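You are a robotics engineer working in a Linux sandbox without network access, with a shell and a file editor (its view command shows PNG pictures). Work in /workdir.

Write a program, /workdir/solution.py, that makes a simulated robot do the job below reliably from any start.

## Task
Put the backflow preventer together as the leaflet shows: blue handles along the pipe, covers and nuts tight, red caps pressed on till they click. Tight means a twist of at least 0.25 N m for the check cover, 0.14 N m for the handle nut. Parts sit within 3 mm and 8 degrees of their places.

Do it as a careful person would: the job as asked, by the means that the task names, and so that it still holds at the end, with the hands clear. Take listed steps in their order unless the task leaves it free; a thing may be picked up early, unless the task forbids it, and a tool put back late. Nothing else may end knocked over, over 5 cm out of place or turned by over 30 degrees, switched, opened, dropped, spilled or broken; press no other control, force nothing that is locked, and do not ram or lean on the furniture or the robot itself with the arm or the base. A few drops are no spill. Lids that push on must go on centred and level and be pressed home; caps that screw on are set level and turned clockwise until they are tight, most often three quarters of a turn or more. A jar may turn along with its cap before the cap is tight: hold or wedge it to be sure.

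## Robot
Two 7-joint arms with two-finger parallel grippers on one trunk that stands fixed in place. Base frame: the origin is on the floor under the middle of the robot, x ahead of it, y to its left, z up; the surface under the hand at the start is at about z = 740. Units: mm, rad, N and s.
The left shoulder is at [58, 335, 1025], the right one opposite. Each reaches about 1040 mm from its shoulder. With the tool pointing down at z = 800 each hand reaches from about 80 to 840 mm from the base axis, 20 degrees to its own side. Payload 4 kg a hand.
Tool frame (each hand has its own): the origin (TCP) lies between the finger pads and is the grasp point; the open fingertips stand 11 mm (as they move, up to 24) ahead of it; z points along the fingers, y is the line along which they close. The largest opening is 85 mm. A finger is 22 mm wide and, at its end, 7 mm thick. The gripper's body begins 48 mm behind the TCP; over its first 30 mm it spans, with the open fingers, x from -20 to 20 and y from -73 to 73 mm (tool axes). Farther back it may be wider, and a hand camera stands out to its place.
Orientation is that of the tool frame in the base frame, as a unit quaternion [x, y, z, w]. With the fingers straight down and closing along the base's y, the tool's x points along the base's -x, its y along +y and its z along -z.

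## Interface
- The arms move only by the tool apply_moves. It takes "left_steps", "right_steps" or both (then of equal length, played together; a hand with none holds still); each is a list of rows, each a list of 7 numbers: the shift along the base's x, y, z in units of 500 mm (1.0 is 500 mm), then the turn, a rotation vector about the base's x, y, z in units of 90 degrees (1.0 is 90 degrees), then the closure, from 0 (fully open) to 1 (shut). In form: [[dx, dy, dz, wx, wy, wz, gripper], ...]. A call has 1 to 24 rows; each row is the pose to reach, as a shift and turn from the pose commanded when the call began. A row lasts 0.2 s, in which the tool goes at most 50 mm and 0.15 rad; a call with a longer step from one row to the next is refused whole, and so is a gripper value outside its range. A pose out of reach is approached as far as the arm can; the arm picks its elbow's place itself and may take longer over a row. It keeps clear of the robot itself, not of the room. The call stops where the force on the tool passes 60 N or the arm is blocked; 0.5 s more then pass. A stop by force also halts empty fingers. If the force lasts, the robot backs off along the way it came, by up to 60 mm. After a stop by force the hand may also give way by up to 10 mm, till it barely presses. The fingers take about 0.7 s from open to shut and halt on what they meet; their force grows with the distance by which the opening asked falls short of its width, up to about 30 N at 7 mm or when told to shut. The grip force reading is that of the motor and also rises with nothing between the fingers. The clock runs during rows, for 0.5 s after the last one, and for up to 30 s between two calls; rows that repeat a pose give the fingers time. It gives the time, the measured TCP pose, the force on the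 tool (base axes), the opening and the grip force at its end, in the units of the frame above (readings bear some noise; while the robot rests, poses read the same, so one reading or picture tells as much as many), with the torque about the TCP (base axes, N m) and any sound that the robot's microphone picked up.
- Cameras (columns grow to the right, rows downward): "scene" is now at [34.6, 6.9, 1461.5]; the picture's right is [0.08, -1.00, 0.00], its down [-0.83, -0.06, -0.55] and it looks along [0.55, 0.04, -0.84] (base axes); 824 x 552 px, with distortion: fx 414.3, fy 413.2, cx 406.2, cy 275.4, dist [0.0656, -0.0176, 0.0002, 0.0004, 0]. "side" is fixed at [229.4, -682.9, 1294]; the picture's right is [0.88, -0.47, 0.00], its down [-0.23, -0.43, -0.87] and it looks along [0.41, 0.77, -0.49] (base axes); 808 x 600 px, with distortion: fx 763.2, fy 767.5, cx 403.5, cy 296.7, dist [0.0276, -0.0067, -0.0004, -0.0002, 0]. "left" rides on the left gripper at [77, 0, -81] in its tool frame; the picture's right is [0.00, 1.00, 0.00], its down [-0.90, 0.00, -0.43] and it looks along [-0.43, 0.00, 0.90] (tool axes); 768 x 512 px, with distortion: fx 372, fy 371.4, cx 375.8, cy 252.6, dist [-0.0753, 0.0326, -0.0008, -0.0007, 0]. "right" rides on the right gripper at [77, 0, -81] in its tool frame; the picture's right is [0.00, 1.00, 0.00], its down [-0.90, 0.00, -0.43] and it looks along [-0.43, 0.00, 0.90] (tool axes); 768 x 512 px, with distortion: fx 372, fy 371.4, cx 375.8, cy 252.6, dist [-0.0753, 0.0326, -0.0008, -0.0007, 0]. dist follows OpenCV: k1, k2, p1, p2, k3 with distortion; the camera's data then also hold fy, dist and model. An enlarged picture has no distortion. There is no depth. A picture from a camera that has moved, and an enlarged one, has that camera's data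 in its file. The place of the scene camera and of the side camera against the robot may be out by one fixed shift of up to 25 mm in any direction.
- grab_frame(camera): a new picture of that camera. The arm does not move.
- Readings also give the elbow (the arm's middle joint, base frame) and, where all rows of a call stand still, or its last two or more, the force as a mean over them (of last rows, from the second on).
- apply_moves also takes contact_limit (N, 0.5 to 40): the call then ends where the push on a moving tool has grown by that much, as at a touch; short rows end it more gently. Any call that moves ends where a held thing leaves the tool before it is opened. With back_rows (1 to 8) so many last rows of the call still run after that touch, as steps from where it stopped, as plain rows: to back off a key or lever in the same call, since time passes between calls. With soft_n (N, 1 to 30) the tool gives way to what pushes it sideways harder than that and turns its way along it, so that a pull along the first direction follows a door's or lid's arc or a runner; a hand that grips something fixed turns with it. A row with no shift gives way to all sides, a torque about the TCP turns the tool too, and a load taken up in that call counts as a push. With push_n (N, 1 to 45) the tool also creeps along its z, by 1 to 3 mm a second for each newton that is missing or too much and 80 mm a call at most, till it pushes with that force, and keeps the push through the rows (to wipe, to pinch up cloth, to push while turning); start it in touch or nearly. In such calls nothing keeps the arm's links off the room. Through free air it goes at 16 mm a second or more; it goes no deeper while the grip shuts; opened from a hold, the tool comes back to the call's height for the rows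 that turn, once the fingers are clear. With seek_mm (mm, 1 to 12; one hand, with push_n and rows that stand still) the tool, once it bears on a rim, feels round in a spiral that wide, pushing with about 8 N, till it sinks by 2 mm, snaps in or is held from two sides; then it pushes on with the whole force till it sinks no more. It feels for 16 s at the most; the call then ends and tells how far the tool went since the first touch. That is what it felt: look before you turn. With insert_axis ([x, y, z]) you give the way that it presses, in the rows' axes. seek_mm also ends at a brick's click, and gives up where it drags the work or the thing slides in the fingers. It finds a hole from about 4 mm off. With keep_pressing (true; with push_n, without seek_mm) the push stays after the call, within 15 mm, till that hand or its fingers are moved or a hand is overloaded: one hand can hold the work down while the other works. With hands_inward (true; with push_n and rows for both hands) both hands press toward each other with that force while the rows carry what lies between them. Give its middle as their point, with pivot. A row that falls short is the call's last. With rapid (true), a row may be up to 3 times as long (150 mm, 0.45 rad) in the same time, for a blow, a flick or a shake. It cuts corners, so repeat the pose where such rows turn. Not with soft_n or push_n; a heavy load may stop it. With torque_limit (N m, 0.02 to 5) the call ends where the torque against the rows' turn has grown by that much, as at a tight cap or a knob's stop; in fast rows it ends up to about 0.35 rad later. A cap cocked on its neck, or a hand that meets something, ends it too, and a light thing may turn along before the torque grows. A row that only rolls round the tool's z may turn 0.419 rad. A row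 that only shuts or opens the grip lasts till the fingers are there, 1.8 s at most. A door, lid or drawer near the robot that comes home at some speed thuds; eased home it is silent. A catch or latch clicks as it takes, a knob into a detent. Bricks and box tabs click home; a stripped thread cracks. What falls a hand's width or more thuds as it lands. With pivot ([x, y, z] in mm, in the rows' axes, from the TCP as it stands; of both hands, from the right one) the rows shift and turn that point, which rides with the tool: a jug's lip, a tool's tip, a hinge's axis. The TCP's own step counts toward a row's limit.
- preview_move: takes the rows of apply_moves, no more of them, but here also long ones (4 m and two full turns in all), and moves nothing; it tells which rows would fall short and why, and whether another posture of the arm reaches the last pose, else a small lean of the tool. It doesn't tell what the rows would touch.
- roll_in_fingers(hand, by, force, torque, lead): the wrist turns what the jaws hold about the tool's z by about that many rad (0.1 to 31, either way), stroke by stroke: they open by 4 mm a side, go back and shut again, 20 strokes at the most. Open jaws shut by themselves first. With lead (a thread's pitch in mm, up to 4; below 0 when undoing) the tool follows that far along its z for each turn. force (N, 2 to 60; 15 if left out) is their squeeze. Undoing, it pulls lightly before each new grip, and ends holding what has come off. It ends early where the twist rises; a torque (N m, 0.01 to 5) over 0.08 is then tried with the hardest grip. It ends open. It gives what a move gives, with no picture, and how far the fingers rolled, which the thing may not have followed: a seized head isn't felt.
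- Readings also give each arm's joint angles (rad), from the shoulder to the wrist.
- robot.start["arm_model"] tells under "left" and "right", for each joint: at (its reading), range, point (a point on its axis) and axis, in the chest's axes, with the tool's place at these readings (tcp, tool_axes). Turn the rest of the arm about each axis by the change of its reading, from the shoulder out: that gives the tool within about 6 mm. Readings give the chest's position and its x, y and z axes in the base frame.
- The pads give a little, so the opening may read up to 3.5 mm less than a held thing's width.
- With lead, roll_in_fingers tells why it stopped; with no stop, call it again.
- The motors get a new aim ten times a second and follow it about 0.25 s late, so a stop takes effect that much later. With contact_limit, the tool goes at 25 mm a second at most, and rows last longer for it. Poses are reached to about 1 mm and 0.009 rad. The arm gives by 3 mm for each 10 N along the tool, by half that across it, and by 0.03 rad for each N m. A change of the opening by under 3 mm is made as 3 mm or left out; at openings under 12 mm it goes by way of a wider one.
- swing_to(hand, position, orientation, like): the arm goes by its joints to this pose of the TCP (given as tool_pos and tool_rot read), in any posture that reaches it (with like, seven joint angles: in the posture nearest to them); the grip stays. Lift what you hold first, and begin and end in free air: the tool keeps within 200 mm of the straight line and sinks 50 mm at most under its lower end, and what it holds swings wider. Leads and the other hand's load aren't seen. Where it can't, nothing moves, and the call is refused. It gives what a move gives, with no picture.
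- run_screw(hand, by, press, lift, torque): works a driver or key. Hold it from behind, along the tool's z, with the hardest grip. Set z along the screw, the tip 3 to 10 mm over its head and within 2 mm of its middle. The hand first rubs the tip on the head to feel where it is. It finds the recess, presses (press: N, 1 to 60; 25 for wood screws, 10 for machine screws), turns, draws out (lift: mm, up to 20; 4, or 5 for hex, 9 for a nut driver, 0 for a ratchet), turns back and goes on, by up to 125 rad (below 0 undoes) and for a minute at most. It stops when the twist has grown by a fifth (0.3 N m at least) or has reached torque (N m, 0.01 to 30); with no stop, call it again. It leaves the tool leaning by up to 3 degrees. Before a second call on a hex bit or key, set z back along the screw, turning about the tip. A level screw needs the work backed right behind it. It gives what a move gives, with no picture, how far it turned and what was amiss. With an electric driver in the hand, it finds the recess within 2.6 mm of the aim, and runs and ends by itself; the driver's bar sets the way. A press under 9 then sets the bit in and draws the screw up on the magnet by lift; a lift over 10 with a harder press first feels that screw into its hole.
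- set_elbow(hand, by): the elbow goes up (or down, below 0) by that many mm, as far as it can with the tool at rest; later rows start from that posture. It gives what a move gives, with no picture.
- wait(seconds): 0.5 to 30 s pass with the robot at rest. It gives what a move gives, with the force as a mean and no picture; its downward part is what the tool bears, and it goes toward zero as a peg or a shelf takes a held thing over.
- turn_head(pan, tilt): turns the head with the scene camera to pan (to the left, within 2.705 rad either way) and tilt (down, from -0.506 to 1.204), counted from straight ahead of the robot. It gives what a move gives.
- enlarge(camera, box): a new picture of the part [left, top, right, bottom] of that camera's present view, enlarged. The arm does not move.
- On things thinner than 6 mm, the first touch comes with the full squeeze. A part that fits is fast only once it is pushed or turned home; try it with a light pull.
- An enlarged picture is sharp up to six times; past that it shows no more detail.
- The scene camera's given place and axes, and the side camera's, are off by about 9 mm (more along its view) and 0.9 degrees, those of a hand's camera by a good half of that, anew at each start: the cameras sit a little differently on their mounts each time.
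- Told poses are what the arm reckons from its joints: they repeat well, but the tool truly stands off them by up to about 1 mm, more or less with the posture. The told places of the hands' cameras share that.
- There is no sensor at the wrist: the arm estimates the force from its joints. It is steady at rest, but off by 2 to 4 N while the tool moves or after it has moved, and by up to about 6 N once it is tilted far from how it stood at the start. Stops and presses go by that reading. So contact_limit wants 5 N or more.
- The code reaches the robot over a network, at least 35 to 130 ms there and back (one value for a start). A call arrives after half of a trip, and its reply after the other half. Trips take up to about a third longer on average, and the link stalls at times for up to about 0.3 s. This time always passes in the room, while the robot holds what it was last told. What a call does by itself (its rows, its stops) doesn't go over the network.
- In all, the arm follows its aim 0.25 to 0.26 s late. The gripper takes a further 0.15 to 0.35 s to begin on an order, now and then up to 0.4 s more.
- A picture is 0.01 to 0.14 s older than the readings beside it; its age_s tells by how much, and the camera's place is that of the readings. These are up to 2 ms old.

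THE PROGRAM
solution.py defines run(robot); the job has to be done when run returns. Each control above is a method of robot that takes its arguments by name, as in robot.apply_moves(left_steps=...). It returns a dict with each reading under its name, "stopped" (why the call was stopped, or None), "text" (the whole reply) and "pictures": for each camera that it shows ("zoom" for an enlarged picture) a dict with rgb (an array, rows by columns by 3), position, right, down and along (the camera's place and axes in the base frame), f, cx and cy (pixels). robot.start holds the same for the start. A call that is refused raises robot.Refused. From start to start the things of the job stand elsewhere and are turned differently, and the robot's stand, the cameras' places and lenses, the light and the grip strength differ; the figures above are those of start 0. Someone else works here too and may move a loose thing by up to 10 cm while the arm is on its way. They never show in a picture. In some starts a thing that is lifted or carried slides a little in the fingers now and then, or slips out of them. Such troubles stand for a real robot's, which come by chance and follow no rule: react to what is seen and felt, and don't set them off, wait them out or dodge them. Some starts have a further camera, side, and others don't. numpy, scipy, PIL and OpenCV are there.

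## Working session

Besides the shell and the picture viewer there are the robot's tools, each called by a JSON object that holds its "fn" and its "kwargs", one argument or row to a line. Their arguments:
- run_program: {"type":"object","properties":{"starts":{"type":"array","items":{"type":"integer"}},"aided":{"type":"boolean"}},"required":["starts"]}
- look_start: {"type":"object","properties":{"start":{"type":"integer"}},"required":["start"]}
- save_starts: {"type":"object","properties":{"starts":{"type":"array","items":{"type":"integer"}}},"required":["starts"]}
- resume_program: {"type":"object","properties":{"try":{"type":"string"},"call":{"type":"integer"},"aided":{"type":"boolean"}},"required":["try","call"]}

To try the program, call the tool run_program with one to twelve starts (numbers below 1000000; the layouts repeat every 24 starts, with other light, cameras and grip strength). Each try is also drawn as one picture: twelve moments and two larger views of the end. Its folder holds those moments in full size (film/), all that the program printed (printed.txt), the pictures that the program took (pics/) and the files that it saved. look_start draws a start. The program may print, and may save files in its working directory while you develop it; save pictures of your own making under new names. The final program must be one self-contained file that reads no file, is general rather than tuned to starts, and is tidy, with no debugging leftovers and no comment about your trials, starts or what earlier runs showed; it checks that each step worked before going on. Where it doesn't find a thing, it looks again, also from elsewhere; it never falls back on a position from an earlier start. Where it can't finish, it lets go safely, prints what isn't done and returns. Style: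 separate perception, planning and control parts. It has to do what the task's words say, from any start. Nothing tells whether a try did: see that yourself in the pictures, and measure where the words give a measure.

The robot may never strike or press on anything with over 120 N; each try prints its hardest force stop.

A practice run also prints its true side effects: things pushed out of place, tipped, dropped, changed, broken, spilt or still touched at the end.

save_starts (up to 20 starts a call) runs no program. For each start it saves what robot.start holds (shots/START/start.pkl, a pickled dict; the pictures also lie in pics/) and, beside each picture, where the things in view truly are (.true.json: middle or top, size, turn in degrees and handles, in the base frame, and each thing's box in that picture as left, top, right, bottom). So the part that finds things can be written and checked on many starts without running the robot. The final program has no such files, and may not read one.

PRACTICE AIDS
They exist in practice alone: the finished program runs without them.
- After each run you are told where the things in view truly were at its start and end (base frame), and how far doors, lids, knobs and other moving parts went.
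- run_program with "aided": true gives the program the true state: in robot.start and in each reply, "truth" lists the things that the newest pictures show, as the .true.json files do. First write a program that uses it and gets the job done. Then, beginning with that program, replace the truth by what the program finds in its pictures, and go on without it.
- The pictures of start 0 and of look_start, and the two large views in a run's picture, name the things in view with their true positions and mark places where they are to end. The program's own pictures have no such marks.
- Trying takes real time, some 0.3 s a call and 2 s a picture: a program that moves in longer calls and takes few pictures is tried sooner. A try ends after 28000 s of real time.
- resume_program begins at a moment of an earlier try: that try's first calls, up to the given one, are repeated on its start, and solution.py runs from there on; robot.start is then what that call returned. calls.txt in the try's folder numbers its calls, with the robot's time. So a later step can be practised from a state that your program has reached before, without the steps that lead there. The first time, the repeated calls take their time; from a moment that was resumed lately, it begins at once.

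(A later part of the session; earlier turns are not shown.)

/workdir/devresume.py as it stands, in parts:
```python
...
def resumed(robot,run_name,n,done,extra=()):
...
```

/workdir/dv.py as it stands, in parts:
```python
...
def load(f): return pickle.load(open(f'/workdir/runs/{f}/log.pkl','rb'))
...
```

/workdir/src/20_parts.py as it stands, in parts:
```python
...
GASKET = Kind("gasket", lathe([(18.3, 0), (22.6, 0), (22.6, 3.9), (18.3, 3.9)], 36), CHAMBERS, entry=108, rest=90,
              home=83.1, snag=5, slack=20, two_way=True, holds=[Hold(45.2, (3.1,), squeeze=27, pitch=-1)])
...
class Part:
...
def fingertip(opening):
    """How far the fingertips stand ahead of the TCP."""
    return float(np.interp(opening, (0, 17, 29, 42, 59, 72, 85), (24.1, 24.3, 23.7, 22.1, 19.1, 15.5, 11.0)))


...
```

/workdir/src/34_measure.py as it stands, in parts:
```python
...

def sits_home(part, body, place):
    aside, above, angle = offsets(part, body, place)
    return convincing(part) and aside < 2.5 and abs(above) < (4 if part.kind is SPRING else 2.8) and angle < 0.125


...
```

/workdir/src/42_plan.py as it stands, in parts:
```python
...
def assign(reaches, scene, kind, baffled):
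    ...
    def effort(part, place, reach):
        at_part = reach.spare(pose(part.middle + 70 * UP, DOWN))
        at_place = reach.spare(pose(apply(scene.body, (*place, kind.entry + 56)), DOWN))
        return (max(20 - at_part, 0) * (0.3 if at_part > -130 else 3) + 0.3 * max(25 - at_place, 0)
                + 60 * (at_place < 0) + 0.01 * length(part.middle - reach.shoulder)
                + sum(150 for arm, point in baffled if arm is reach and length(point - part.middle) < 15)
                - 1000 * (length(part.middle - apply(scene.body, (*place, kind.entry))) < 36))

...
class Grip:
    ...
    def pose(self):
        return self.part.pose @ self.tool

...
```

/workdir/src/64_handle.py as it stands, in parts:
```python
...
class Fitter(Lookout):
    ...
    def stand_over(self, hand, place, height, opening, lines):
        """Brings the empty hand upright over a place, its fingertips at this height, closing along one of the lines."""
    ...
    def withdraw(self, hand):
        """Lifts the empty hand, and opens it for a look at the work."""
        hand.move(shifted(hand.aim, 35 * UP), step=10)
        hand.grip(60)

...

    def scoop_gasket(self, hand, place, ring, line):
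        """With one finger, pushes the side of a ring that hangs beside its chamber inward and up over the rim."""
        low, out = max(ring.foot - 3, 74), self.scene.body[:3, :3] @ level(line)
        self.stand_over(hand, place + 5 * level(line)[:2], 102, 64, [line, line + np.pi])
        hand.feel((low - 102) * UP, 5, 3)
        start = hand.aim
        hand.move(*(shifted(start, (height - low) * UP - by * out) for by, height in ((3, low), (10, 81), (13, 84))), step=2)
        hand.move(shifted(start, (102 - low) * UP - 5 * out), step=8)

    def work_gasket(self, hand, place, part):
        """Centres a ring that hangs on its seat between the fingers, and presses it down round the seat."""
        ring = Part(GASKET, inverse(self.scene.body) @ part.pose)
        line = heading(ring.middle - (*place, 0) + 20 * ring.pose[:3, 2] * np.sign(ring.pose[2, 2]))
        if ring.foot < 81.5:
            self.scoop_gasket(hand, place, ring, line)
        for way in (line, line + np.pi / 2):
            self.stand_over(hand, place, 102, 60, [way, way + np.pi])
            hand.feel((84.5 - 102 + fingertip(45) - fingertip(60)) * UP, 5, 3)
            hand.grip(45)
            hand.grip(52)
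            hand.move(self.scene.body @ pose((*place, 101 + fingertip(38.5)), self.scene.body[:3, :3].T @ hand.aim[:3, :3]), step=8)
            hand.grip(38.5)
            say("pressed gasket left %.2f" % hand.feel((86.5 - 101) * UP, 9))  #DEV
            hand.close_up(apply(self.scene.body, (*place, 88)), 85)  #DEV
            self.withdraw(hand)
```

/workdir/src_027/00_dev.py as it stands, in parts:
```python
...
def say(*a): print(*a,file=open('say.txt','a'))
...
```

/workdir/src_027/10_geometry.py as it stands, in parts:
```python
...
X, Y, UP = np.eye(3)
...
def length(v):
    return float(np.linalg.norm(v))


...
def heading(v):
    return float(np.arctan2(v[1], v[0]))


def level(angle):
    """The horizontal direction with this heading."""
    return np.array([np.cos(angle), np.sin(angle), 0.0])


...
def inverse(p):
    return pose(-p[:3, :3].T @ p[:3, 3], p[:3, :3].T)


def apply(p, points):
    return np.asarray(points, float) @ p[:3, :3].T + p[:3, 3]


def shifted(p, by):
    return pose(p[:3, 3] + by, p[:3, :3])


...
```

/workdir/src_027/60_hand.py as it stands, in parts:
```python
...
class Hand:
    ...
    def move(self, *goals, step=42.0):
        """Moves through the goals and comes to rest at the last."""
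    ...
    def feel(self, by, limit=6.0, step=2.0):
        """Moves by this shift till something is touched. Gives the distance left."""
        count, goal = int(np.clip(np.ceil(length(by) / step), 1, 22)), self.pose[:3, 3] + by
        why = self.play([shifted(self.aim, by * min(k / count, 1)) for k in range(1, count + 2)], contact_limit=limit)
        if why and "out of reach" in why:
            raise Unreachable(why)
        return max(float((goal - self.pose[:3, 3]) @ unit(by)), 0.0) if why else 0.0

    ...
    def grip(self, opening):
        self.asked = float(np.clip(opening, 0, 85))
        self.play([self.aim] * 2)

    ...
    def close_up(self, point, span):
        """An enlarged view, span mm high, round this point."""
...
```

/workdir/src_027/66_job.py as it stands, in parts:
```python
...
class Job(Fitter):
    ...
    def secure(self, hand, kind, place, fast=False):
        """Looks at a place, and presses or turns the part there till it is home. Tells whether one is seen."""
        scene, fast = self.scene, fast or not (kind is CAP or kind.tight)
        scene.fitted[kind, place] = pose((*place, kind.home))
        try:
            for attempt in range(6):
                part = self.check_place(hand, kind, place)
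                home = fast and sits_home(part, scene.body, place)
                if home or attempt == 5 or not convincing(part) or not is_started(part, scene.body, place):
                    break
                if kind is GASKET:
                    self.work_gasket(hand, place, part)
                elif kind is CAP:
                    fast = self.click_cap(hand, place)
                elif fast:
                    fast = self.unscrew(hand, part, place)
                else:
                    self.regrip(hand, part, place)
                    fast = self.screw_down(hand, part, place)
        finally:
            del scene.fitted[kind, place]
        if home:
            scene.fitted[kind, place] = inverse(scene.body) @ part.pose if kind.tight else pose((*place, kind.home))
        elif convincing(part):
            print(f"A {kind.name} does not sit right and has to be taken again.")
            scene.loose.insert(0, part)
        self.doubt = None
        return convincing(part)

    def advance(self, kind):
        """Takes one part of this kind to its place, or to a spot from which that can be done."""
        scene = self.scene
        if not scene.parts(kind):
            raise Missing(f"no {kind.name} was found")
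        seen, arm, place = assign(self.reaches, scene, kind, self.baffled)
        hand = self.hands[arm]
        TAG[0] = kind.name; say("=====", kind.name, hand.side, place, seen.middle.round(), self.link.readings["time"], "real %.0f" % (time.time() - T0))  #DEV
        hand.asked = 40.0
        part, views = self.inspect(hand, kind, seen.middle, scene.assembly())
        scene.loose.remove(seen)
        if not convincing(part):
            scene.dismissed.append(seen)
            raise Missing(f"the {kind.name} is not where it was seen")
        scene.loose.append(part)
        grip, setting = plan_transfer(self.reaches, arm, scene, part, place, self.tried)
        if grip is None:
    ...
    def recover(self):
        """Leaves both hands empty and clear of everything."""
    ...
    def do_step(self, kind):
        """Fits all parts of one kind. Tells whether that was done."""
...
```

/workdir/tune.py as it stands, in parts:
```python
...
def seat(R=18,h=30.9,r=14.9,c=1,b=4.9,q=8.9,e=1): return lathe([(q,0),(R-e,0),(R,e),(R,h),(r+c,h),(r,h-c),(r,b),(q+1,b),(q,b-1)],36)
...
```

```bash
cd /workdir; grep -v "^  \.\|^body\|^correct" runs/029_start66/say.txt | cut -c1-150
```

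```text
survey body [558.81  92.8  739.97] -167.85914951700184 0.627724818095994
stock cover[620. 479. 766.] t18 r0.77; cover[ 617. -275.  768.] t0 r0.60; handle[743. 496. 744.] t5 r0.85; handle[ 616. -350.  755.] t0 r0.83; gasket[
slide [0. 0. 0.]
===== gasket left (-42, 0) [612. 260. 759.] 643.2 real 42
inspect gasket [610.84 260.34 759.52] moved [-0.85  0.16  0.59] foot 749.0 tilt 22.8 match 0.58 out 0.56
inspect gasket [610.7  260.2  759.66] moved [-0.99  0.02  0.74] foot 749.0 tilt 23.0 match 0.62 out 0.64
plan (0,) w 8.8 cost -19.7 lean 5 -> (-42, 0) cost 19.4 drop 14.5 lean 18
last look match 0.56 all 0.60 [ 0.08  0.04 -0.03]
load gasket shift [ 0.31  0.95 -0.41] turn [-1.6 -1.7 -0.5] match 0.51
load gasket shift [ 0.47  0.96 -0.72] turn [-1.5 -1.3 -0.7] match 0.54
lowered short 0.18 [ 0.   -0.42]
  at place gasket [-0.9  -0.47 -1.39] tilt 1.3 yaw -1 match 0.53 HOME
inspect gasket [600.58 110.9  833.38] moved [1.07 9.54 5.7 ] foot 820.7 tilt 29.0 match 0.29 out 0.52
inspect gasket [600.58 109.63 829.64] moved [1.07 8.28 1.96] foot 818.0 tilt 25.9 match 0.49 out 0.63
  at place gasket [ 0.52 -0.17 -0.72] tilt 0.5 yaw -0 match 0.50 HOME
  at place gasket [-2.39 -7.11  5.16] tilt 25.9 yaw 162 match 0.49 no
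pressed gasket left 0.00
pressed gasket left 10.70
  at place gasket [ 0.23  0.54 -1.48] tilt 0.9 yaw 1 match 0.34 no
inspect gasket [601.08 110.45 829.4 ] moved [1.82 8.86 1.72] foot 815.5 tilt 32.8 match 0.52 out 0.61
inspect gasket [601.41 110.94 830.37] moved [2.15 9.35 2.69] foot 817.4 tilt 30.0 match 0.56 out 0.67
  at place gasket [-0.31 -0.24 -1.61] tilt 0.5 yaw 1 match 0.53 HOME
  at place gasket [-3.7  -7.78  5.95] tilt 30.0 yaw 166 match 0.56 no
pressed gasket left 0.00
pressed gasket left 10.20
  at place gasket [ 0.08  0.86 -1.33] tilt 1.4 yaw -2 match 0.31 no
inspect gasket [601.46 110.79 830.25] moved [2.32 9.18 2.45] foot 817.1 tilt 30.5 match 0.58 out 0.64
inspect gasket [601.36 110.89 830.31] moved [2.22 9.29 2.51] foot 817.2 tilt 30.3 match 0.57 out 0.67
  at place gasket [ 0.01  0.02 -1.53] tilt 1.6 yaw -1 match 0.44 HOME
  at place gasket [-3.77 -7.69  5.78] tilt 30.3 yaw 165 match 0.57 no
pressed gasket left 0.00
pressed gasket left 10.90
  at place gasket [ 0.24  0.66 -1.89] tilt 2.3 yaw -1 match 0.35 no
inspect gasket [601.5  111.6  830.78] moved [ 2.09 10.03  3.08] foot 818.8 tilt 27.0 match 0.55 out 0.64
inspect gasket [601.49 111.75 830.86] moved [ 2.09 10.18  3.16] foot 818.9 tilt 27.0 match 0.55 out 0.67
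  at place gasket [ 0.25 -0.25 -0.95] tilt 0.6 yaw -2 match 0.48 HOME
  at place gasket [-3.91 -8.67  6.37] tilt 27.0 yaw 168 match 0.55 no
pressed gasket left 0.00
pressed gasket left 10.70
  at place gasket [ 0.35  0.48 -1.47] tilt 1.8 yaw -0 match 0.42 HOME
inspect gasket [600.62 111.29 829.58] moved [1.18 9.88 2.  ] foot 816.3 tilt 30.8 match 0.49 out 0.62
inspect gasket [600.99 111.66 830.64] moved [ 1.55 10.25  3.05] foot 818.2 tilt 28.3 match 0.55 out 0.68
  at place gasket [ 0.   -0.07 -1.79] tilt 1.6 yaw 0 match 0.45 HOME
  at place gasket [-3.4  -8.81  6.28] tilt 28.3 yaw 165 match 0.55 no
pressed gasket left 0.00
pressed gasket left 10.30
  at place gasket [ 0.35  0.56 -2.04] tilt 2.2 yaw 0 match 0.39 HOME
inspect gasket [600.82 112.77 830.88] moved [ 1.48 11.12  3.13] foot 817.8 tilt 30.3 match 0.43 out 0.59
inspect gasket [600.55 112.13 831.18] moved [ 1.21 10.49  3.43] foot 819.7 tilt 25.6 match 0.53 out 0.67
  at place gasket [ 0.16 -0.06 -1.61] tilt 1.3 yaw -1 match 0.49 HOME
  at place gasket [-3.2  -9.18  6.62] tilt 25.6 yaw 169 match 0.53 no
===== gasket left (-42, 0) [601. 112. 831.] 1016.1 real 480
inspect gasket [600.52 112.1  830.89] moved [-0.03 -0.03 -0.3 ] foot 819.5 tilt 25.3 match 0.59 out 0.65
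inspect gasket [600.5  112.03 830.85] moved [-0.05 -0.1  -0.33] foot 819.4 tilt 25.4 match 0.56 out 0.71
plan (0,) w 8.8 cost 13.0 lean 43 -> (-42, 0) cost 19.4 drop 14.5 lean 18
last look match 0.59 all 0.55 [ 0.14  0.03 -0.09]
SETBACK gasket Setback the fingers did not close on the gasket as planned
===== gasket left (-42, 0) [600. 112. 831.] 1045.8 real 523
inspect gasket [599.79 101.58 826.09] moved [ -0.71 -10.45  -4.76] foot 824.1 tilt 0.0 match 0.68 out 0.47
plan (0, 3.1, 2) w 45.2 cost 7.1 lean 0 -> [620. -40. 740.] cost 1.7 drop 0.0 lean 0
last look match 0.45 all 0.49 [-0.02 -0.05 -0.4 ]
SETBACK gasket Missing the gasket is not in the hand
survey body [559.1   92.62 740.  ] -167.7635469926132 0.6198294186680421
stock cover[620. 480. 765.] t18 r0.80; cover[ 616. -275.  768.] t0 r0.59; handle[743. 495. 745.] t0 r0.91; handle[ 616. -351.  751.] t0 r0.82; gasket[
slide [0. 0. 0.]
===== gasket right (42, 0) [ 616. -200.  760.] 1099.8 real 601
inspect gasket [ 615.59 -200.06  760.97] moved [-0.34  0.13  1.24] foot 759.0 tilt 0.0 match 0.62 out 0.72
plan (0,) w 8.8 cost -11.8 lean 36 -> (42, 0) cost 8.0 drop 0.0 lean 36
last look match 0.58 all 0.60 [ 0.13  0.01 -0.04]
load gasket shift [ 0.78  0.7  -0.05] turn [ 1.9 -0.4 -2. ] match 0.50
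load gasket shift [0.76 0.64 0.08] turn [ 2.1 -0.4 -1.8] match 0.49
lowered short 0.49 [-0.18 -0.67]
  at place gasket [ 0.63 -0.18  0.4 ] tilt 0.1 yaw -1 match 0.65 HOME
inspect gasket [516.38  83.82 825.1 ] moved [-1.28 -0.38 -2.46] foot 823.1 tilt 0.0 match 0.73 out 0.44
  at place gasket [1.11 0.13 0.46] tilt 0.6 yaw 0 match 0.74 HOME
  at place gasket [1.33 0.1  0.54] tilt 0.0 yaw 167 match 0.73 HOME
SETBACK gasket Missing no gasket was found
survey body [558.31  92.58 739.96] -167.89376008046233 0.6197857883026494
stock cover[619. 479. 764.] t17 r0.78; cover[ 616. -275.  768.] t0 r0.57; handle[742. 496. 743.] t0 r0.84; handle[ 616. -350.  754.] t0 r0.84; nut[ 68
slide [0. 0. 0.]
SETBACK gasket Missing no gasket was found
survey body [558.67  92.73 739.98] -167.94019525456517 0.5931250365671004
stock cover[620. 480. 765.] t18 r0.75; cover[ 616. -275.  768.] t0 r0.63; handle[743. 495. 744.] t4 r0.94; handle[ 616. -350.  754.] t0 r0.85; gasket[
slide [0. 0. 0.]
===== gasket right (-42, 0) [ 621. -444.  760.] 1241.7 real 794
inspect gasket [ 625.49 -455.93  776.45] moved [  4.05 -11.82  16.44] foot 753.9 tilt 89.0 match 0.05 out 0.05
inspect gasket [ 626.93 -458.78  771.6 ] moved [  5.5  -14.68  11.59] foot 749.0 tilt 87.9 match 0.02 out 0.03
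SETBACK gasket Missing the gasket is not where it was seen
survey body [558.76  92.35 739.97] -167.80157030793853 0.6201211416667333
stock cover[619. 479. 765.] t18 r0.78; cover[ 617. -275.  768.] t0 r0.61; handle[742. 495. 744.] t0 r0.94; handle[ 616. -351.  751.] t0 r0.83; gasket[
slide [0. 0. 0.]
===== gasket left (-42, 0) [ 221. -398.  757.] 1304.0 real 862
SETBACK gasket Unreachable a pose was out of reach
survey body [558.56  92.7  739.95] -167.92079584295695 0.6149893343991256
stock cover[620. 479. 765.] t17 r0.81; cover[ 616. -275.  768.] t0 r0.65; handle[742. 495. 744.] t0 r0.88; handle[ 616. -350.  754.] t0 r0.87; nut[ 68
slide [0. 0. 0.]
SETBACK gasket Missing no gasket was found
survey body [558.77  92.58 739.97] -167.88786713099117 0.5957501343382611
stock cover[620. 480. 765.] t18 r0.73; cover[ 616. -275.  769.] t0 r0.61; handle[743. 496. 743.] t5 r0.87; handle[ 616. -350.  755.] t0 r0.84; nut[ 68
slide [0. 0. 0.]
SETBACK gasket Missing no gasket was found
survey body [559.02  92.61 739.95] -167.83636075661744 0.6172606048884559
stock cover[620. 480. 765.] t18 r0.79; cover[ 617. -275.  768.] t0 r0.62; handle[742. 495. 745.] t0 r0.92; handle[ 616. -351.  751.] t0 r0.81; nut[ 68
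slide [0. 0. 0.]
SETBACK gasket Missing no gasket was found
survey body [558.47  92.6  739.97] -167.9455380612106 0.6172040361932705
stock cover[620. 479. 765.] t17 r0.81; cover[ 616. -275.  768.] t0 r0.64; handle[742. 494. 745.] t0 r0.88; handle[ 616. -350.  754.] t0 r0.86; nut[ 68
slide [0. 0. 0.]
SETBACK gasket Missing no gasket was found
survey body [558.64  92.65 739.99] -167.92781540447191 0.595506265829747
stock cover[620. 479. 765.] t18 r0.78; cover[ 616. -275.  768.] t0 r0.62; handle[743. 495. 743.] t5 r0.92; handle[ 616. -350.  754.] t0 r0.84; nut[ 68
slide [0. 0. 0.]
SETBACK gasket Missing no gasket was found
survey body [558.88  92.25 739.98] -167.82247492461445 0.6148873446845582
stock cover[620. 479. 764.] t18 r0.76; cover[ 617. -275.  769.] t0 r0.63; handle[743. 495. 744.] t0 r0.89; handle[ 616. -350.  755.] t0 r0.82; nut[ 68
slide [0. 0. 0.]
SETBACK gasket Missing no gasket was found
survey body [558.42  92.41 739.95] -167.94161712596508 0.6204923156941933
stock cover[620. 479. 765.] t17 r0.80; cover[ 616. -275.  768.] t0 r0.66; handle[742. 495. 744.] t0 r0.89; handle[ 616. -350.  754.] t0 r0.87; nut[ 68
slide [0. 0. 0.]
SETBACK gasket Missing no gasket was found
survey body [558.73  92.67 739.96] -167.8358044367432 0.5933985344114936
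stock cover[620. 479. 765.] t18 r0.73; cover[ 616. -275.  768.] t0 r0.58; handle[742. 495. 744.] t4 r0.92; handle[ 616. -350.  754.] t0 r0.82; gasket[
slide [0. 0. 0.]
===== gasket left (-42, 0) [589. 119. 761.] 1671.7 real 1302
inspect gasket [574.8  130.95 771.96] moved [-14.43  12.44  11.05] foot 753.1 tilt 51.6 match 0.13 out 0.11
inspect gasket [581.21 128.98 758.76] moved [-8.02 10.47 -2.15] foot 756.8 tilt 0.0 match 0.03 out 0.05
SETBACK gasket Missing the gasket is not where it was seen
```

```bash
cd /workdir && awk '/at place gasket \[-2.39/{f=1} f{print; n++} n>42{exit}' runs/029_start66/say.txt | cut -c1-170; cat show.py | head -30
```

```text
  at place gasket [-2.39 -7.11  5.16] tilt 25.9 yaw 162 match 0.49 no
  .61 724.6  left_st=18 [600.0, 106.3, 859.0] F[2.3, 0.9, 1.5] T0.11 o64.1/0.0 q[0.1, 1.1, -0.1]
body [-0.41  0.66 -0.11] [0.05 0.16 0.08] z 739.52 match 0.65
  .63 725.9  left_st=3 [600.3, 107.3, 859.2] F[1.3, 0.9, 1.8] T0.07 o64.1/0.1 q[0.1, 1.1, -0.1]
  .64 728.5  contact=5 left_st=10 [601.1, 106.9, 832.8] F[1.0, 1.0, 1.1] T0.32 o64.1/0.1 q[0.1, 1.0, -0.1]
  .65 731.5  left_st=12 [597.5, 94.3, 841.8] F[0.7, 0.2, -0.7] T0.11 o64.1/0.0 q[0.1, 1.1, -0.2]
  .66 733.0  left_st=5 [599.7, 102.2, 859.4] F[0.4, -0.1, -0.1] T0.12 o64.1/0.0 q[0.1, 1.1, -0.1]
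  .67 734.8  left_st=6 [599.6, 102.0, 861.0] F[1.3, 1.7, 0.0] T0.15 o59.9/0.0 q[0.1, 1.1, -0.2]
body [ 0.22 -0.23  0.15] [ 0.01  0.14 -0.01] z 739.66 match 0.65
  .69 736.1  left_st=3 [599.3, 101.9, 859.7] F[2.7, 2.1, 0.1] T0.23 o59.9/0.0 q[0.1, 1.1, -0.1]
  .70 737.9  contact=5 left_st=6 [598.9, 102.0, 844.9] F[2.4, 0.2, -0.9] T0.21 o59.9/0.0 q[0.1, 1.1, -0.1]
  .71 739.3  left_st=2 [598.9, 102.1, 845.0] F[2.6, 0.0, -0.9] T0.21 o45.1/0.0 q[0.1, 1.1, -0.1]
  .72 740.6  left_st=2 [598.9, 102.0, 845.0] F[2.3, 0.2, -1.0] T0.2 o52.1/0.0 q[0.1, 1.1, -0.1]
  .73 742.2  left_st=5 [599.4, 101.4, 863.3] F[2.9, 0.3, 0.1] T0.06 o52.1/0.0 q[0.1, 1.1, -0.1]
  .74 743.7  left_st=2 [599.4, 101.4, 863.2] F[3.1, 0.4, 0.1] T0.06 o38.1/0.0 q[0.1, 1.1, -0.1]
  .75 746.1  contact=9 left_st=9 [599.8, 101.4, 848.4] F[0.7, 0.0, 0.4] T0.28 o38.1/0.0 q[0.1, 1.1, -0.1]
pressed gasket left 0.00
  .77 747.9  left_st=6 [599.4, 101.1, 883.8] F[1.7, -0.8, -0.5] T0.21 o38.1/0.2 q[0.1, 1.2, -0.1]
  .78 749.5  left_st=2 [599.4, 101.1, 883.7] F[1.7, -0.9, -0.5] T0.21 o59.9/0.1 q[0.1, 1.2, -0.1]
  .79 753.6  left_st=18 [599.3, 101.8, 860.1] F[1.7, 0.3, 1.5] T0.15 o59.9/0.0 q[-0.3, 1.1, 1.2]
body [-0.05 -0.24 -0.04] [ 0.1   0.04 -0.01] z 739.63 match 0.67
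  .81 754.9  left_st=3 [599.3, 101.7, 860.1] F[1.5, 0.2, 1.4] T0.15 o59.9/0.1 q[-0.3, 1.1, 1.2]
  .82 756.7  contact=5 left_st=6 [599.5, 101.4, 845.9] F[1.1, 1.5, 0.1] T0.36 o59.9/0.0 q[-0.3, 1.1, 1.2]
  .83 758.3  left_st=2 [599.6, 101.4, 845.8] F[1.5, 1.5, -0.6] T0.29 o45.1/0.0 q[-0.3, 1.1, 1.2]
  .84 759.6  left_st=2 [599.6, 101.3, 845.9] F[1.7, 1.4, -0.5] T0.29 o52.1/0.1 q[-0.3, 1.1, 1.2]
  .85 761.2  left_st=5 [599.3, 101.6, 863.2] F[1.1, 0.7, 0.1] T0.16 o52.4/0.1 q[-0.3, 1.1, 1.2]
  .86 762.6  left_st=2 [599.2, 101.6, 863.2] F[1.1, 0.7, 0.2] T0.16 o38.4/0.1 q[-0.3, 1.1, 1.2]
  .87 764.6  contact=9 left_st=9 [599.9, 101.2, 859.4] F[0.8, 1.6, 2.3] T0.08 o39.2/1.8 q[-0.3, 1.1, 1.2] stopped in row 7 (left hand): TOUCH
pressed gasket left 10.70
  .89 766.4  left_st=6 [599.5, 101.5, 894.4] F[2.7, 0.6, -1.6] T0.05 o38.4/0.0 q[-0.3, 1.2, 1.2]
  .90 767.8  left_st=2 [599.5, 101.5, 894.3] F[2.7, 0.5, -1.6] T0.05 o59.9/0.0 q[-0.3, 1.2, 1.2]
  at place gasket [ 0.23  0.54 -1.48] tilt 0.9 yaw 1 match 0.34 no
  .92 769.9  left_st=6 [596.5, 114.5, 924.9] F[2.9, 1.2, 0.2] T0.14 o60.5/0.0 q[-0.2, 1.2, 0.9]
  .94 775.2  left_st=23 [603.6, 109.5, 925.8] F[1.7, 0.0, -1.1] T0.14 o60.5/0.0 q[0.3, 1.4, -1.1]
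inspect gasket [601.08 110.45 829.4 ] moved [1.82 8.86 1.72] foot 815.5 tilt 32.8 match 0.52 out 0.61
  .96 778.5  left_st=11 [594.9, 109.2, 925.5] F[2.9, 0.2, -0.2] T0.33 o60.5/0.0 q[0.5, 1.0, -2.0]
inspect gasket [601.41 110.94 830.37] moved [2.15 9.35 2.69] foot 817.4 tilt 30.0 match 0.56 out 0.67
  at place gasket [-0.31 -0.24 -1.61] tilt 0.5 yaw 1 match 0.53 HOME
  at place gasket [-3.7  -7.78  5.95] tilt 30.0 yaw 166 match 0.56 no
  .98 784.5  left_st=24 [599.6, 106.5, 859.5] F[1.7, -0.2, 1.8] T0.12 o64.4/0.1 q[0.0, 1.1, -0.2]
body [-0.23  0.18  0.03] [0.02 0.11 0.07] z 739.66 match 0.66
  .100 785.8  left_st=3 [600.9, 106.3, 859.7] F[1.3, 0.7, 0.8] T0.15 o64.4/0.1 q[0.0, 1.1, -0.2]
  .101 788.6  contact=5 left_st=11 [600.5, 106.9, 831.5] F[1.6, 0.5, 1.2] T0.24 o64.1/0.1 q[0.0, 1.0, -0.2]
"""show RUN n1 n2 ... : logged pictures (by call number) with their fits"""
from dv import *
def picture(l,size=(480,320),raw=False):
    v=logview(l); items=[]
    for f in l.get('fits',[]):
        if 'kind' in f and not raw: items.append((BODY if f['kind']=='body' else KINDS[f['kind']].shape,f['pose']))
    im=cv2.resize(draw(v,items[-2:],1,7),size,interpolation=cv2.INTER_AREA)
    cv2.putText(im,'%d %s'%(l['n'],l['tag']),(4,16),0,.5,(255,255,255),2); cv2.putText(im,'%d %s'%(l['n'],l['tag']),(4,16),0,.5,(0,0,0),1); return im
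if __name__=='__main__':
    L=load(sys.argv[1]); ims=[]
    for a in sys.argv[2:]:
        raw=a.endswith('r'); a=a.rstrip('r')
        lo,hi=(a.split('-')*2)[:2] if '-' in a else (a,a)
        ims+=[picture(l,raw=raw) for l in L if int(lo)<=l['n']<=int(hi)]
    ims+=[ims[0]*0]*(-len(ims)%3)
    cv2.imwrite('tmp/a.png',np.vstack([np.hstack(ims[k:k+3]) for k in range(0,len(ims),3)]))
```

```bash
cd /workdir && rm -f tmp/a.png && python3 show.py 029_start66 58-60r 76r 88r 91r 93r 95r 97r && python3 -c "
import cv2;print(cv2.imread('/workdir/tmp/a.png').shape)"
```

```text
(960, 1440, 3)
```

View /workdir/tmp/a.png

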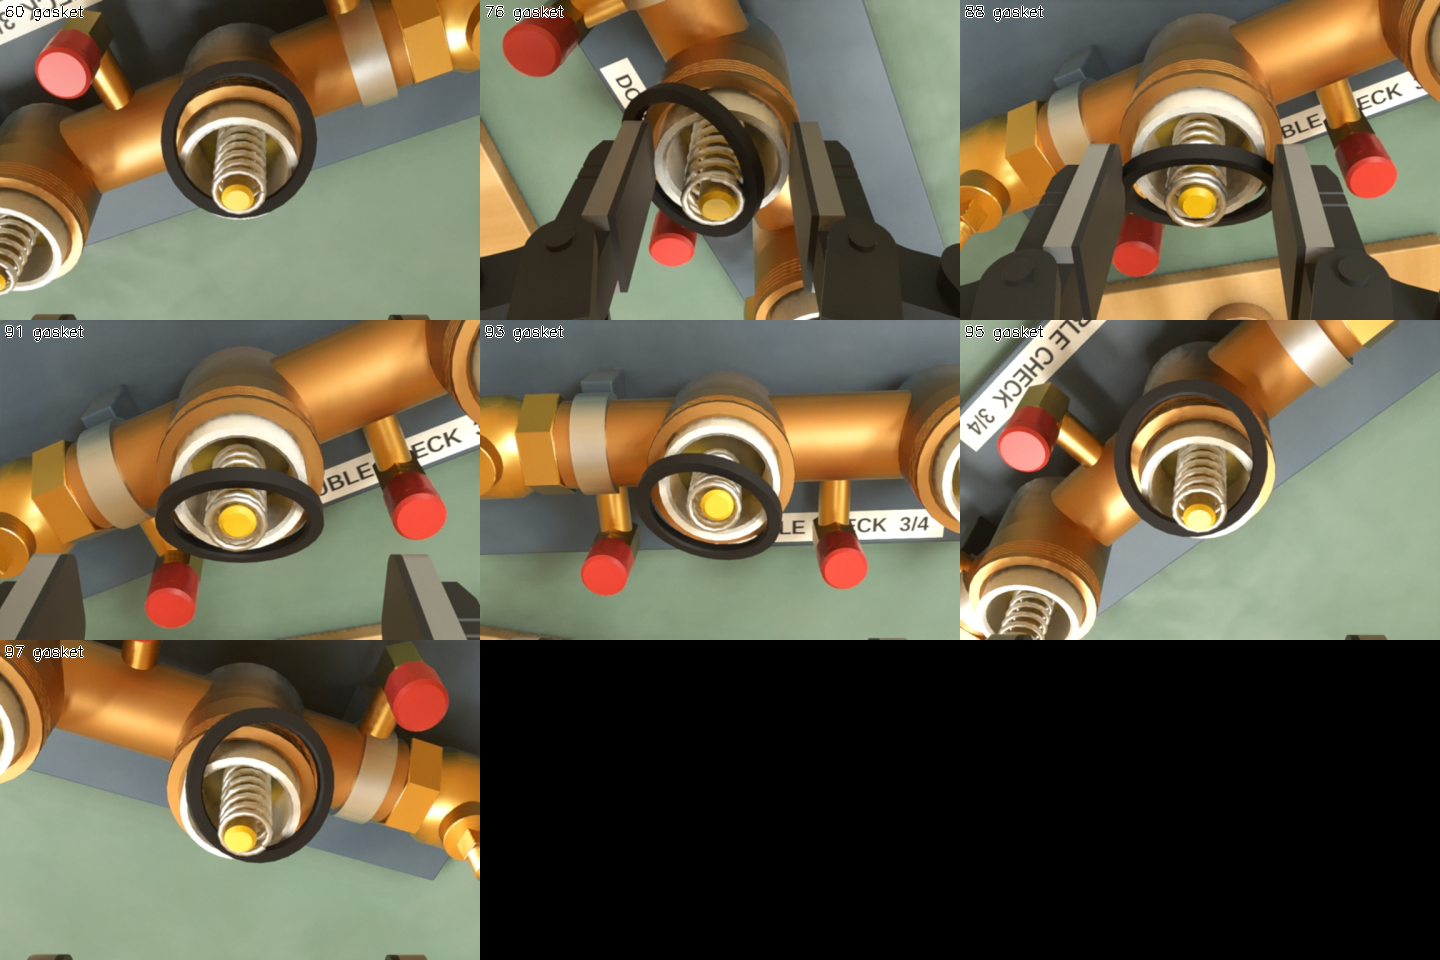

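```bash
cd /workdir && python3 - <<'E'
def sub(f,a,b,n=1):
    t=open(f).read(); assert t.count(a)>=1,(f,a); open(f,'w').write(t.replace(a,b) if n==0 else t.replace(a,b,n))
def cut(f,a,b,new=''):
    t=open(f).read(); i=t.index(a); j=t.index(b,i) if b else len(t); open(f,'w').write(t[:i]+new+t[j:])
H='src/64_handle.py'
cut(H,'    def scoop_gasket',None,'''    def work_gasket(self, hand, place, part):
        """Centres a ring that hangs on its seat between the fingers, and presses it down round the seat.
        A side that hangs beside the chamber is first pushed in and drawn up over the rim."""
        def tips_to(height, opening):
            return (self.scene.body[2, 3] + height + fingertip(opening) - hand.pose[2, 3]) * UP

        ring = Part(GASKET, inverse(self.scene.body) @ part.pose)
        line = heading(ring.middle - (*place, 0) + 20 * ring.pose[:3, 2] * np.sign(ring.pose[2, 2]))
        stages = [(74, 54), (81, 48), (84.5, 45)]
        for way, first in ((line, 0 if ring.foot < 81.5 else 2), (line + np.pi / 2, 2)):
            self.stand_over(hand, place, 102, 72, [way, way + np.pi])
            for height, opening in stages[first:]:
                hand.feel(tips_to(height, opening), 8, 3)
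                hand.grip(opening)
                hand.close_up(apply(self.scene.body, (*place, 88)), 85)  #DEV
            hand.grip(52)
            hand.move(shifted(hand.aim, tips_to(101, 38.5)), step=8)
            hand.grip(38.5)
            left = hand.feel(tips_to(86.5, 38.5), 9)  #DEV
            say("pressed gasket left %.2f" % left)  #DEV
            hand.close_up(apply(self.scene.body, (*place, 88)), 85)  #DEV
            self.withdraw(hand)
''')
sub(H,'''            left = hand.feel(tips_to(86.5, 38.5), 9)  #DEV
            say("pressed gasket left %.2f" % left)  #DEV
''','''            hand.feel(tips_to(86.5, 38.5), 9)
            say("pressed gasket left %.2f" % tips_to(86.5, 38.5)[2])  #DEV
''')
sub('src/34_measure.py','''def sits_home(''','''def blocks(part, body, place):
    """Whether a part is in the way at one of its places."""
    return length(part.middle - apply(body, (*place, part.kind.entry))) < 36


def sits_home(''')
sub('src/42_plan.py',"- 1000 * (length(part.middle - apply(scene.body, (*place, kind.entry))) < 36))","- 1000 * blocks(part, scene.body, place))")
J='src/66_job.py'
sub(J,'''        scene.fitted[kind, place] = pose((*place, kind.home))
        try:''','''        scene.loose = [part for part in scene.loose if not (part.kind is kind and blocks(part, scene.body, place))]
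        scene.fitted[kind, place] = pose((*place, kind.home))
        try:''')
sub(J,'''        hand = self.hands[arm]
        TAG''','''        hand = self.hands[arm]
        self.doubt = (hand, kind, place) if blocks(seen, scene.body, place) else None
        TAG''')
E
cat > tr1.py <<'E'
def trial(robot):
    job=resumed(robot,'026_start66',353,['cap','seat','poppet','spring'])
    rel=job.release; count=[0]
    def release(hand):
        if hand.pose[2,3]>830:
            count[0]+=1
            out=level(heading(hand.pose[:3,3]-apply(hand.pose,hand.load.middle)))
            if count[0]==1: hand.move(shifted(hand.aim,7*out),step=4)
            if count[0]==2: hand.move(shifted(hand.aim,3*UP),shifted(hand.aim,3*UP+9*out),step=4)
        return rel(hand)
    job.release=release
    call=job.link.call
    def limited(c,**a):
        if getattr(job.link,'n',0)>300: raise RuntimeError('enough')
        return call(c,**a)
    job.link.call=limited
    job.do_step(GASKET); job.recover()
E
./mk.sh devresume.py tr1.py
```

```text
(no output)
```

{"fn": "resume_program", "kwargs": {
  "try": "026_start66",
  "call": 353
}}

```text
start 66: the program ran to its end; ended at 864 s after 151 calls; force stops 0; side effects: none; picture: runs/030_start66/film.png
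truly, at the start (base frame, mm): backflow preventer middle [558.0, 93.0, 785.0], turned -168.0 degrees; check seat middle [493.0, 468.0, 761.0], turned -89.0 degrees; check poppet middle [460.0, 410.0, 763.0], turned -4.0 degrees; check spring middle [391.0, 295.0, 756.0], turned -50.0 degrees; cover gasket middle [616.0, 271.0, 761.0], turned -91.0 degrees; tee handle middle [742.0, 495.0, 745.0], turned 152.0 degrees; check seat middle [526.0, -204.0, 765.0], turned 82.0 degrees; check poppet middle [545.0, -270.0, 776.0], turned -90.0 degrees; check spring middle [487.0, -267.0, 756.0], turned -133.0 degrees; cover gasket middle [615.0, -200.0, 761.0], turned -90.0 degrees; tee handle middle [615.0, -350.0, 755.0], turned -90.0 degrees; check cover middle [619.0, 480.0, 767.0], turned 123.0 degrees; handle nut middle [682.0, 421.0, 760.0], turned -90.0 degrees; test cock cap middle [716.0, 300.0, 757.0], turned 33.0 degrees; check cover middle [615.0, -275.0, 769.0], turned -90.0 degrees; handle nut middle [680.0, -350.0, 761.0], turned -90.0 degrees
truly, at the end (base frame, mm): backflow preventer middle [558.0, 93.0, 785.0], turned -168.0 degrees; check seat middle [599.0, 101.0, 817.0], turned 164.0 degrees; check poppet middle [599.0, 102.0, 825.0], turned -31.0 degrees; check spring middle [599.0, 103.0, 830.0], turned -7.0 degrees; cover gasket middle [600.0, 101.0, 825.0], turned -66.0 degrees; tee handle middle [742.0, 495.0, 745.0], turned 152.0 degrees; check seat middle [517.0, 84.0, 817.0], turned 108.0 degrees; check poppet middle [517.0, 85.0, 825.0], turned -63.0 degrees; check spring middle [518.0, 85.0, 830.0], turned 21.0 degrees; cover gasket middle [517.0, 85.0, 825.0], turned -34.0 degrees; tee handle middle [615.0, -349.0, 755.0], turned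 -90.0 degrees; check cover middle [619.0, 480.0, 766.0], turned 122.0 degrees; handle nut middle [682.0, 421.0, 760.0], turned -90.0 degrees; test cock cap middle [634.0, 150.0, 804.0], turned 18.0 degrees; check cover middle [614.0, -274.0, 769.0], turned -90.0 degrees; handle nut middle [680.0, -349.0, 761.0], turned -90.0 degrees
Setback at the gaskets: stopped in row 3 (right hand): the held thing left the tool; the commanded pose is now the measured one
```

```bash
cd /workdir; grep -v "^  \.\|^body\|^correct\|^inspect\|^stock" runs/030_start66/say.txt | cut -c1-150
```

```text
survey body [559.06  92.61 739.97] -167.87047039157073 0.6344856526972592
slide [0. 0. 0.]
===== gasket left (-42, 0) [612. 261. 756.] 643.2 real 48
plan (0,) w 8.8 cost -19.7 lean 5 -> (-42, 0) cost 19.4 drop 14.5 lean 18
last look match 0.57 all 0.60 [ 0.05  0.   -0.02]
load gasket shift [1.53 1.01 0.63] turn [ 0.6  1.5 -2. ] match 0.48 shift [ 1.41  1.89 -1.  ] turn [-2.9 -2.6 -3.2] match 0.52
load gasket shift [1.46 1.05 0.72] turn [ 0.5  1.4 -1.7] match 0.51
lowered short -0.33 [ 0.34 -0.35]
  at place gasket [-0.45 -0.01 -2.02] tilt 2.5 yaw -1 match 0.36 no
  at place gasket [ 0.5   0.05 -1.01] tilt 0.8 yaw -2 match 0.47 HOME
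  at place gasket [-1.37 -7.61  5.51] tilt 30.6 yaw 168 match 0.56 no
pressed gasket left -1.60
pressed gasket left -1.88
  at place gasket [-0.1   0.8   0.75] tilt 0.1 yaw -0 match 0.65 HOME
  at place gasket [-0.26  0.7   0.93] tilt 0.4 yaw -0 match 0.73 HOME
  at place gasket [-0.36  0.78  1.  ] tilt 0.0 yaw 169 match 0.73 HOME
===== gasket right (42, 0) [ 616. -200.  759.] 770.6 real 202
plan (0,) w 8.8 cost -11.8 lean 36 -> (42, 0) cost 8.7 drop 0.6 lean 36
last look match 0.57 all 0.61 [0.21 0.06 0.02]
load gasket shift [1.03 0.73 0.65] turn [ 1.8 -1.  -1.2] match 0.50
load gasket shift [1.07 0.65 0.7 ] turn [ 2.2 -0.2 -2.2] match 0.48
lowered short 2.83 [ 0.4  -2.09]
SETBACK gasket Missing stopped in row 3 (right hand): the held thing left the tool; the commanded pose is now the measured one
survey body [559.02  92.4  739.97] -167.85697569665368 0.6146642664120744
slide [0. 0. 0.]
  at place gasket [ 0.43 -1.21  0.1 ] tilt 0.4 yaw 1 match 0.69 HOME
  at place gasket [ 0.52 -1.46  0.16] tilt 0.0 yaw 168 match 0.68 HOME
```

```bash
cd /workdir && cat src/30_vision.py
```

```text
# ======================================================================================
# Perception: pictures, and fitting shapes to their edges
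# ======================================================================================

CAMERA_PITCH = np.radians(25.5)
CAMERA_MOUNT = pose((77, 0, -81), turn(-CAMERA_PITCH * Y) @ turn(np.pi / 2 * UP))
STANCE_ERROR = 0.35
GLINT = 0.6 * UP                    # from the middle of a wire to the light on it


def tints(rgb):
    """For each pixel the logarithms of red over green, of blue over green, and of the brightness."""
    red, green, blue = cv2.split(cv2.log(cv2.GaussianBlur(np.float32(rgb), (0, 0), 0.8) + 6))
    return red - green, blue - green, (red + green + blue) / 3


def table_tint(rgb):
    """The commonest green in a picture, which tells the camera's colour cast."""
    samples, tint = np.dstack(tints(rgb)[:2])[::4, ::4].reshape(-1, 2), np.array([-0.15, -0.17])
    for width in (0.12, 0.1, 0.07, 0.05, 0.04, 0.04):
        tint = np.average(samples, 0, np.exp(-0.5 * ((samples - tint) ** 2).sum(1) / width ** 2) + 1e-12)
    return tint


def likeness(name, red, blue, light):
    """How much each pixel has the colour of this thing, from its tints against the table's."""
    if name == "table":
        return rise(np.hypot(red - 0.02, blue + 0.015), 0.13, 0.08)
    if name == "wood":
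        return rise(red - 0.3 * blue, 0.1, 0.15) * rise(red, 0.62, 0.52) * rise(blue, 0.06, 0.0)
    if name == "plate":
        return rise(np.hypot(red - 0.04, blue - 0.22), 0.15, 0.09) * rise(light, 0.1, -0.1)
    if name == "cap":
        return rise(red + 0.8 * blue, 0.45, 0.75)
    if name == "handle":
        return rise(blue - red, 0.3, 0.55)
    if name == "poppet":
        return rise(-blue - 1.6 * red, -0.15, 0.1) * rise(-blue, 0.25, 0.45)
    if name == "cover":
        return rise(red - blue, 0.7, 0.95) * rise(-blue - 1.6 * red, 0.05, -0.15) * rise(red + 0.8 * blue, 0.5, 0.3)
    grey = rise(blue + 0.75 * red, 0.0, 0.18) * rise(red, 0.04, 0.1) * rise(red, 0.55, 0.4)
    if name == "gasket":
        return grey * rise(light, -0.3, -0.6)
    if name == "seat":
        return grey * rise(blue, -0.15, -0.05) * rise(light, -0.7, -0.3)
    return grey * rise(blue, -0.3, -0.05)


class View:
    """A hand camera's picture without distortion, and where it was taken from."""

    def __init__(self, picture, tool, mount, tint, opening):
        self.focal = np.array([picture["f"], picture.get("fy", picture["f"])], float)
        self.centre = np.array([picture["cx"], picture["cy"]], float)
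        self.rgb = np.asarray(picture["rgb"])
        if picture.get("dist") is not None:
            matrix = np.array([[self.focal[0], 0, self.centre[0]], [0, self.focal[1], self.centre[1]], [0, 0, 1]])
            self.rgb = cv2.undistort(self.rgb, matrix, np.array(picture["dist"], float))
        self.size = np.array(self.rgb.shape[1::-1])
        self.tool, self.mount, self.tint, self.fingers = tool, mount, tint, fingers_shape(opening)
        self.layers = []

    @property
    def pose(self):
        return self.tool @ self.mount

    @property
    def eye(self):
        return self.pose[:3, 3]

    @cached_property
    def colours(self):
        """The picture's tints against the table's. Warm colours that are overexposed get their red back."""
        red, blue, light = tints(self.rgb)
        red, blue = red - np.float32(self.tint[0]), blue - np.float32(self.tint[1])
        red[(self.rgb[..., 0] > 250) & (blue < -0.08) & (red < 0.3)] = 0.3
        table = np.hypot(red, blue) < 0.06
        return red, blue, light - (np.median(light[table]) if table.mean() > 0.05 else np.median(light) - 0.15)

    def clear_of(self, solids=()):
        """1 where the picture shows neither the fingers nor one of these solids, else 0."""
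        mask = np.ones(self.rgb.shape[:2], np.uint8)
        for shape, where in [(self.fingers, self.tool), *solids]:
            corners = np.clip(self.project(apply(where, shape.vertices)), -2e4, 2e4).round().astype(np.int32)
            for face in corners[shape.faces[shape.facing(apply(inverse(where), self.eye))]]:
                cv2.fillConvexPoly(mask, face, 0)
        return cv2.erode(mask, np.ones((5, 5)), borderValue=0).astype(np.float32)

    def pixels(self, local):
        return local[..., :2] / np.maximum(local[..., 2:], 1.0) * self.focal + self.centre

    def project(self, points):
        return self.pixels(apply(inverse(self.pose), points))

    def scale(self, point):
        """Pixels for each mm at this point."""
        return self.focal[0] / max(apply(inverse(self.pose), point)[2], 20.0)

    def shows(self, points, hiders=()):
        """Which of the points are in the picture, and neither behind the fingers nor behind these solids."""
        pixels = self.project(points)
        shown = (pixels > 4).all(1) & (pixels < self.size - 5).all(1)
        for shape, where in [(self.fingers, self.tool), *hiders]:
            shown &= ~shape.hides(apply(inverse(where), self.eye), apply(inverse(where), points))
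        return shown

    def layer(self, depth):
        """The smoothed picture, halved so many times."""
        while len(self.layers) <= depth:
            self.layers.append(cv2.pyrDown(self.layers[-1]) if self.layers
                               else cv2.GaussianBlur(self.rgb.astype(np.float32), (0, 0), 0.8))
        return self.layers[depth]

    def glints(self, point):
        """How much brighter and redder each pixel is than its surroundings, on the scale of a wire at this point."""
        red, _, light = self.colours
        image = np.float32(light + 4 * np.minimum(red, 0.2))
        fine, coarse = (cv2.GaussianBlur(image, (0, 0), width * self.scale(point)) for width in (0.4, 1.4))
        return np.tanh((fine - coarse) / 0.15) * self.clear_of()

    def edges_across(self, pixels, normals, reach):
        """The strongest edges that cross short lines: their offsets in pixels, weights and pixel size."""
        depth = int(np.clip(np.ceil(np.log2(reach / 9)), 0, 3))
        steps = np.arange(-np.ceil(reach / 2 ** depth) - 2, np.ceil(reach / 2 ** depth) + 3)
        line = pixels[:, None] / 2 ** depth + steps[:, None] * normals[:, None]
        profile = 0
        for aside in (-2, 0, 2):
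            where = (line + aside * normals[:, None, ::-1] * (1, -1)).astype(np.float32)
            profile += cv2.remap(self.layer(depth), where, None, cv2.INTER_LINEAR, borderMode=cv2.BORDER_REPLICATE) / 3
        slope = np.linalg.norm(profile[:, 2:] - profile[:, :-2], axis=2) / 2
        a, b, c = slope[:, :-2], slope[:, 1:-1], slope[:, 2:]
        strength = np.where((b > a) & (b >= c), b, 0)
        offset = steps[2:-2] + np.clip(0.5 * (a - c) / np.minimum(a - 2 * b + c, -1e-6), -0.5, 0.5)
        best = np.argsort(-strength, 1)[:, :4]
        strength = np.take_along_axis(strength, best, 1) ** 2
        return np.take_along_axis(offset, best, 1) * 2 ** depth, strength / (strength + 30), 2 ** depth


def play_about(lever, axes, shifts, turns):
    """Rows of shift and turn for a pose that may slide along these axes, and turn round them with this lever."""
    return np.array([np.r_[size * axis, 0, 0, 0] for size, axis in zip(shifts, axes)]
                    + [size * np.r_[np.cross(axis, lever), axis] for size, axis in zip(turns, axes)])


@dataclass
class Fit:
    pose: np.ndarray
    match: float = 0.0              # the share of the outline that lies on edges in the pictures
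    outline: float = 0.0            # how many points of outline were looked at
    mount_error: tuple = (0.0,) * 6


def edge_evidence(shape, where, view, camera, reach, hiders):
    """For points on the shape's outline: how its shift and turn, and the camera's, move each across
    its edge, and the picture's edges near it. All are in pixels of the layer that was searched."""
    eye, scale = camera[:3, 3], view.scale(where[:3, 3])
    spacing = max(5.0, 0.6 * reach * scale) / view.focal[0]
    local, along = shape.on_edges(*shape.outline(apply(inverse(where), eye), spacing))
    points, along = apply(where, local), along @ where[:3, :3].T
    keep = view.shows(points, hiders)
    if keep.sum() < 4:
        return None
    points, seen, along = points[keep], apply(inverse(camera), points[keep]), along[keep] @ camera[:3, :3]
    pixels = view.pixels(seen)
    normals = unit(view.pixels(seen + 0.01 * along) - pixels)[:, ::-1] * (1, -1)
    offsets, weights, size = view.edges_across(pixels, normals, max(reach * scale, 3.0))
    pull = np.c_[normals * view.focal, -(normals * (pixels - view.centre)).sum(1)] / seen[:, 2:] / size
    outer = pull @ camera[:3, :3].T
    return (np.c_[outer, np.cross(points - where[:3, 3], outer)], -np.c_[pull, np.cross(seen, pull)],
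            offsets / size, weights)


def fit_shape(shape, guess, views, doubt, reaches, hiders=(), stance=STANCE_ERROR, mount_doubt=None):
    """Moves the shape till its edges lie on the pictures' edges.

    doubt is how far the guess may be out (six standard deviations, or their covariance); reaches are the
    distances at which edges are sought, pass by pass. The tool may stand off each told pose by stance.
    With mount_doubt, the camera's seat on the hand is fitted too."""
    stations = [tuple(view.tool[:3, 3]) for view in views]
    slots = [12 + 3 * list(dict.fromkeys(stations)).index(station) for station in stations]
    spread = np.full(max(slots) + 3, max(stance, 1e-6))
    spread[6:12] = 1e-6 if mount_doubt is None else mount_doubt
    prior = np.diag(spread ** -2.0)
    prior[:6, :6] = np.linalg.inv(doubt if np.ndim(doubt) == 2 else np.diag(np.square(doubt)))
    state, match = np.zeros(len(spread)), 0.0
    for reach in reaches:
        rows = []
        for view, slot in zip(views, slots):
            camera = shifted(view.pose, state[slot:slot + 3]) @ nudged(np.eye(4), state[6:12])
            evidence = edge_evidence(shape, nudged(guess, state[:6]), view, camera, reach, hiders)
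            if evidence:
                slope = np.zeros((len(evidence[0]), len(state)))
                slope[:, :6], slope[:, 6:12], slope[:, slot:slot + 3] = *evidence[:2], -evidence[0][:, :3]
                rows.append((slope, *evidence[2:]))
        if not rows:
            return Fit(guess)
        slope, offsets, weights = map(np.concatenate, zip(*rows))
        step = np.zeros(len(state))
        for width in np.geomspace(max(np.abs(offsets).max() / 2, 1.0), 1.0, 7):
            share = weights * np.exp(-0.5 * ((offsets - (slope @ step)[:, None]) / width) ** 2)
            total = share.sum(1)
            trust = total / (total + 0.15) / (2 * width) ** 2
            step = np.linalg.solve(slope.T @ (slope * trust[:, None]) + prior,
                                   slope.T @ (trust * (share * offsets).sum(1) / (total + 1e-9)) - prior @ state)
        state, match = state + step, float(share.max(1).mean())
    return Fit(nudged(guess, state[:6]), match, len(offsets), state[6:12])


def spring_pose(middle, axis, like):
    """The spring's pose with this middle and axis that is turned least from another."""
    return pose(middle, swing(like[:3, 2], axis) @ like[:3, :3]) @ pose(-SPRING.middle)


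def fit_wire(guess, views, moves):
    """Moves the spring till its wire runs along the pictures' glints; the shiny wire shows no true outline.

    The rows of moves are the shifts and turns by which the guess may be out. The best of many random poses
    are kept and scattered anew, ever less widely."""
    chance, wire, middle = np.random.default_rng(0), wire_points(np.linspace(-4, 4, 75)), apply(guess, SPRING.middle)
    glints, best = [view.glints(middle) for view in views], np.zeros((1, len(moves) + 2))
    for scatter in np.r_[1, np.geomspace(0.4, 0.02, 13)]:
        states = best[chance.integers(len(best), size=3000)]
        states += scatter * chance.normal(size=states.shape) * chance.random((len(states), 1)) ** 0.5
        steps, spin, screw = states[:, 2:] @ moves, 3 * states[:, :1], 2 * states[:, 1:2]
        rots = Rotation.from_rotvec(steps[:, 3:]).as_matrix() @ guess[:3, :3]
        origins = guess[:3, 3] + steps[:, :3] + rots[:, :, 2] * (SPRING.middle[2] + screw * 4.95 / (2 * np.pi))
        rots = rots @ Rotation.from_rotvec((spin + screw) * UP).as_matrix()
        points = wire @ rots.transpose(0, 2, 1) + origins[:, None] + GLINT
        scores = np.mean([cv2.remap(image, np.float32(view.project(points)), None, cv2.INTER_LINEAR).mean(1)
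                          for view, image in zip(views, glints)], 0)
        order = np.argsort(0.008 * np.square(states[:, 1:]).sum(1) - scores)
        best = states[order[:150]]
    return Fit(spring_pose(origins[order[0]], rots[order[0], :, 2], guess), 1.25 * float(scores[order[0]]))
```

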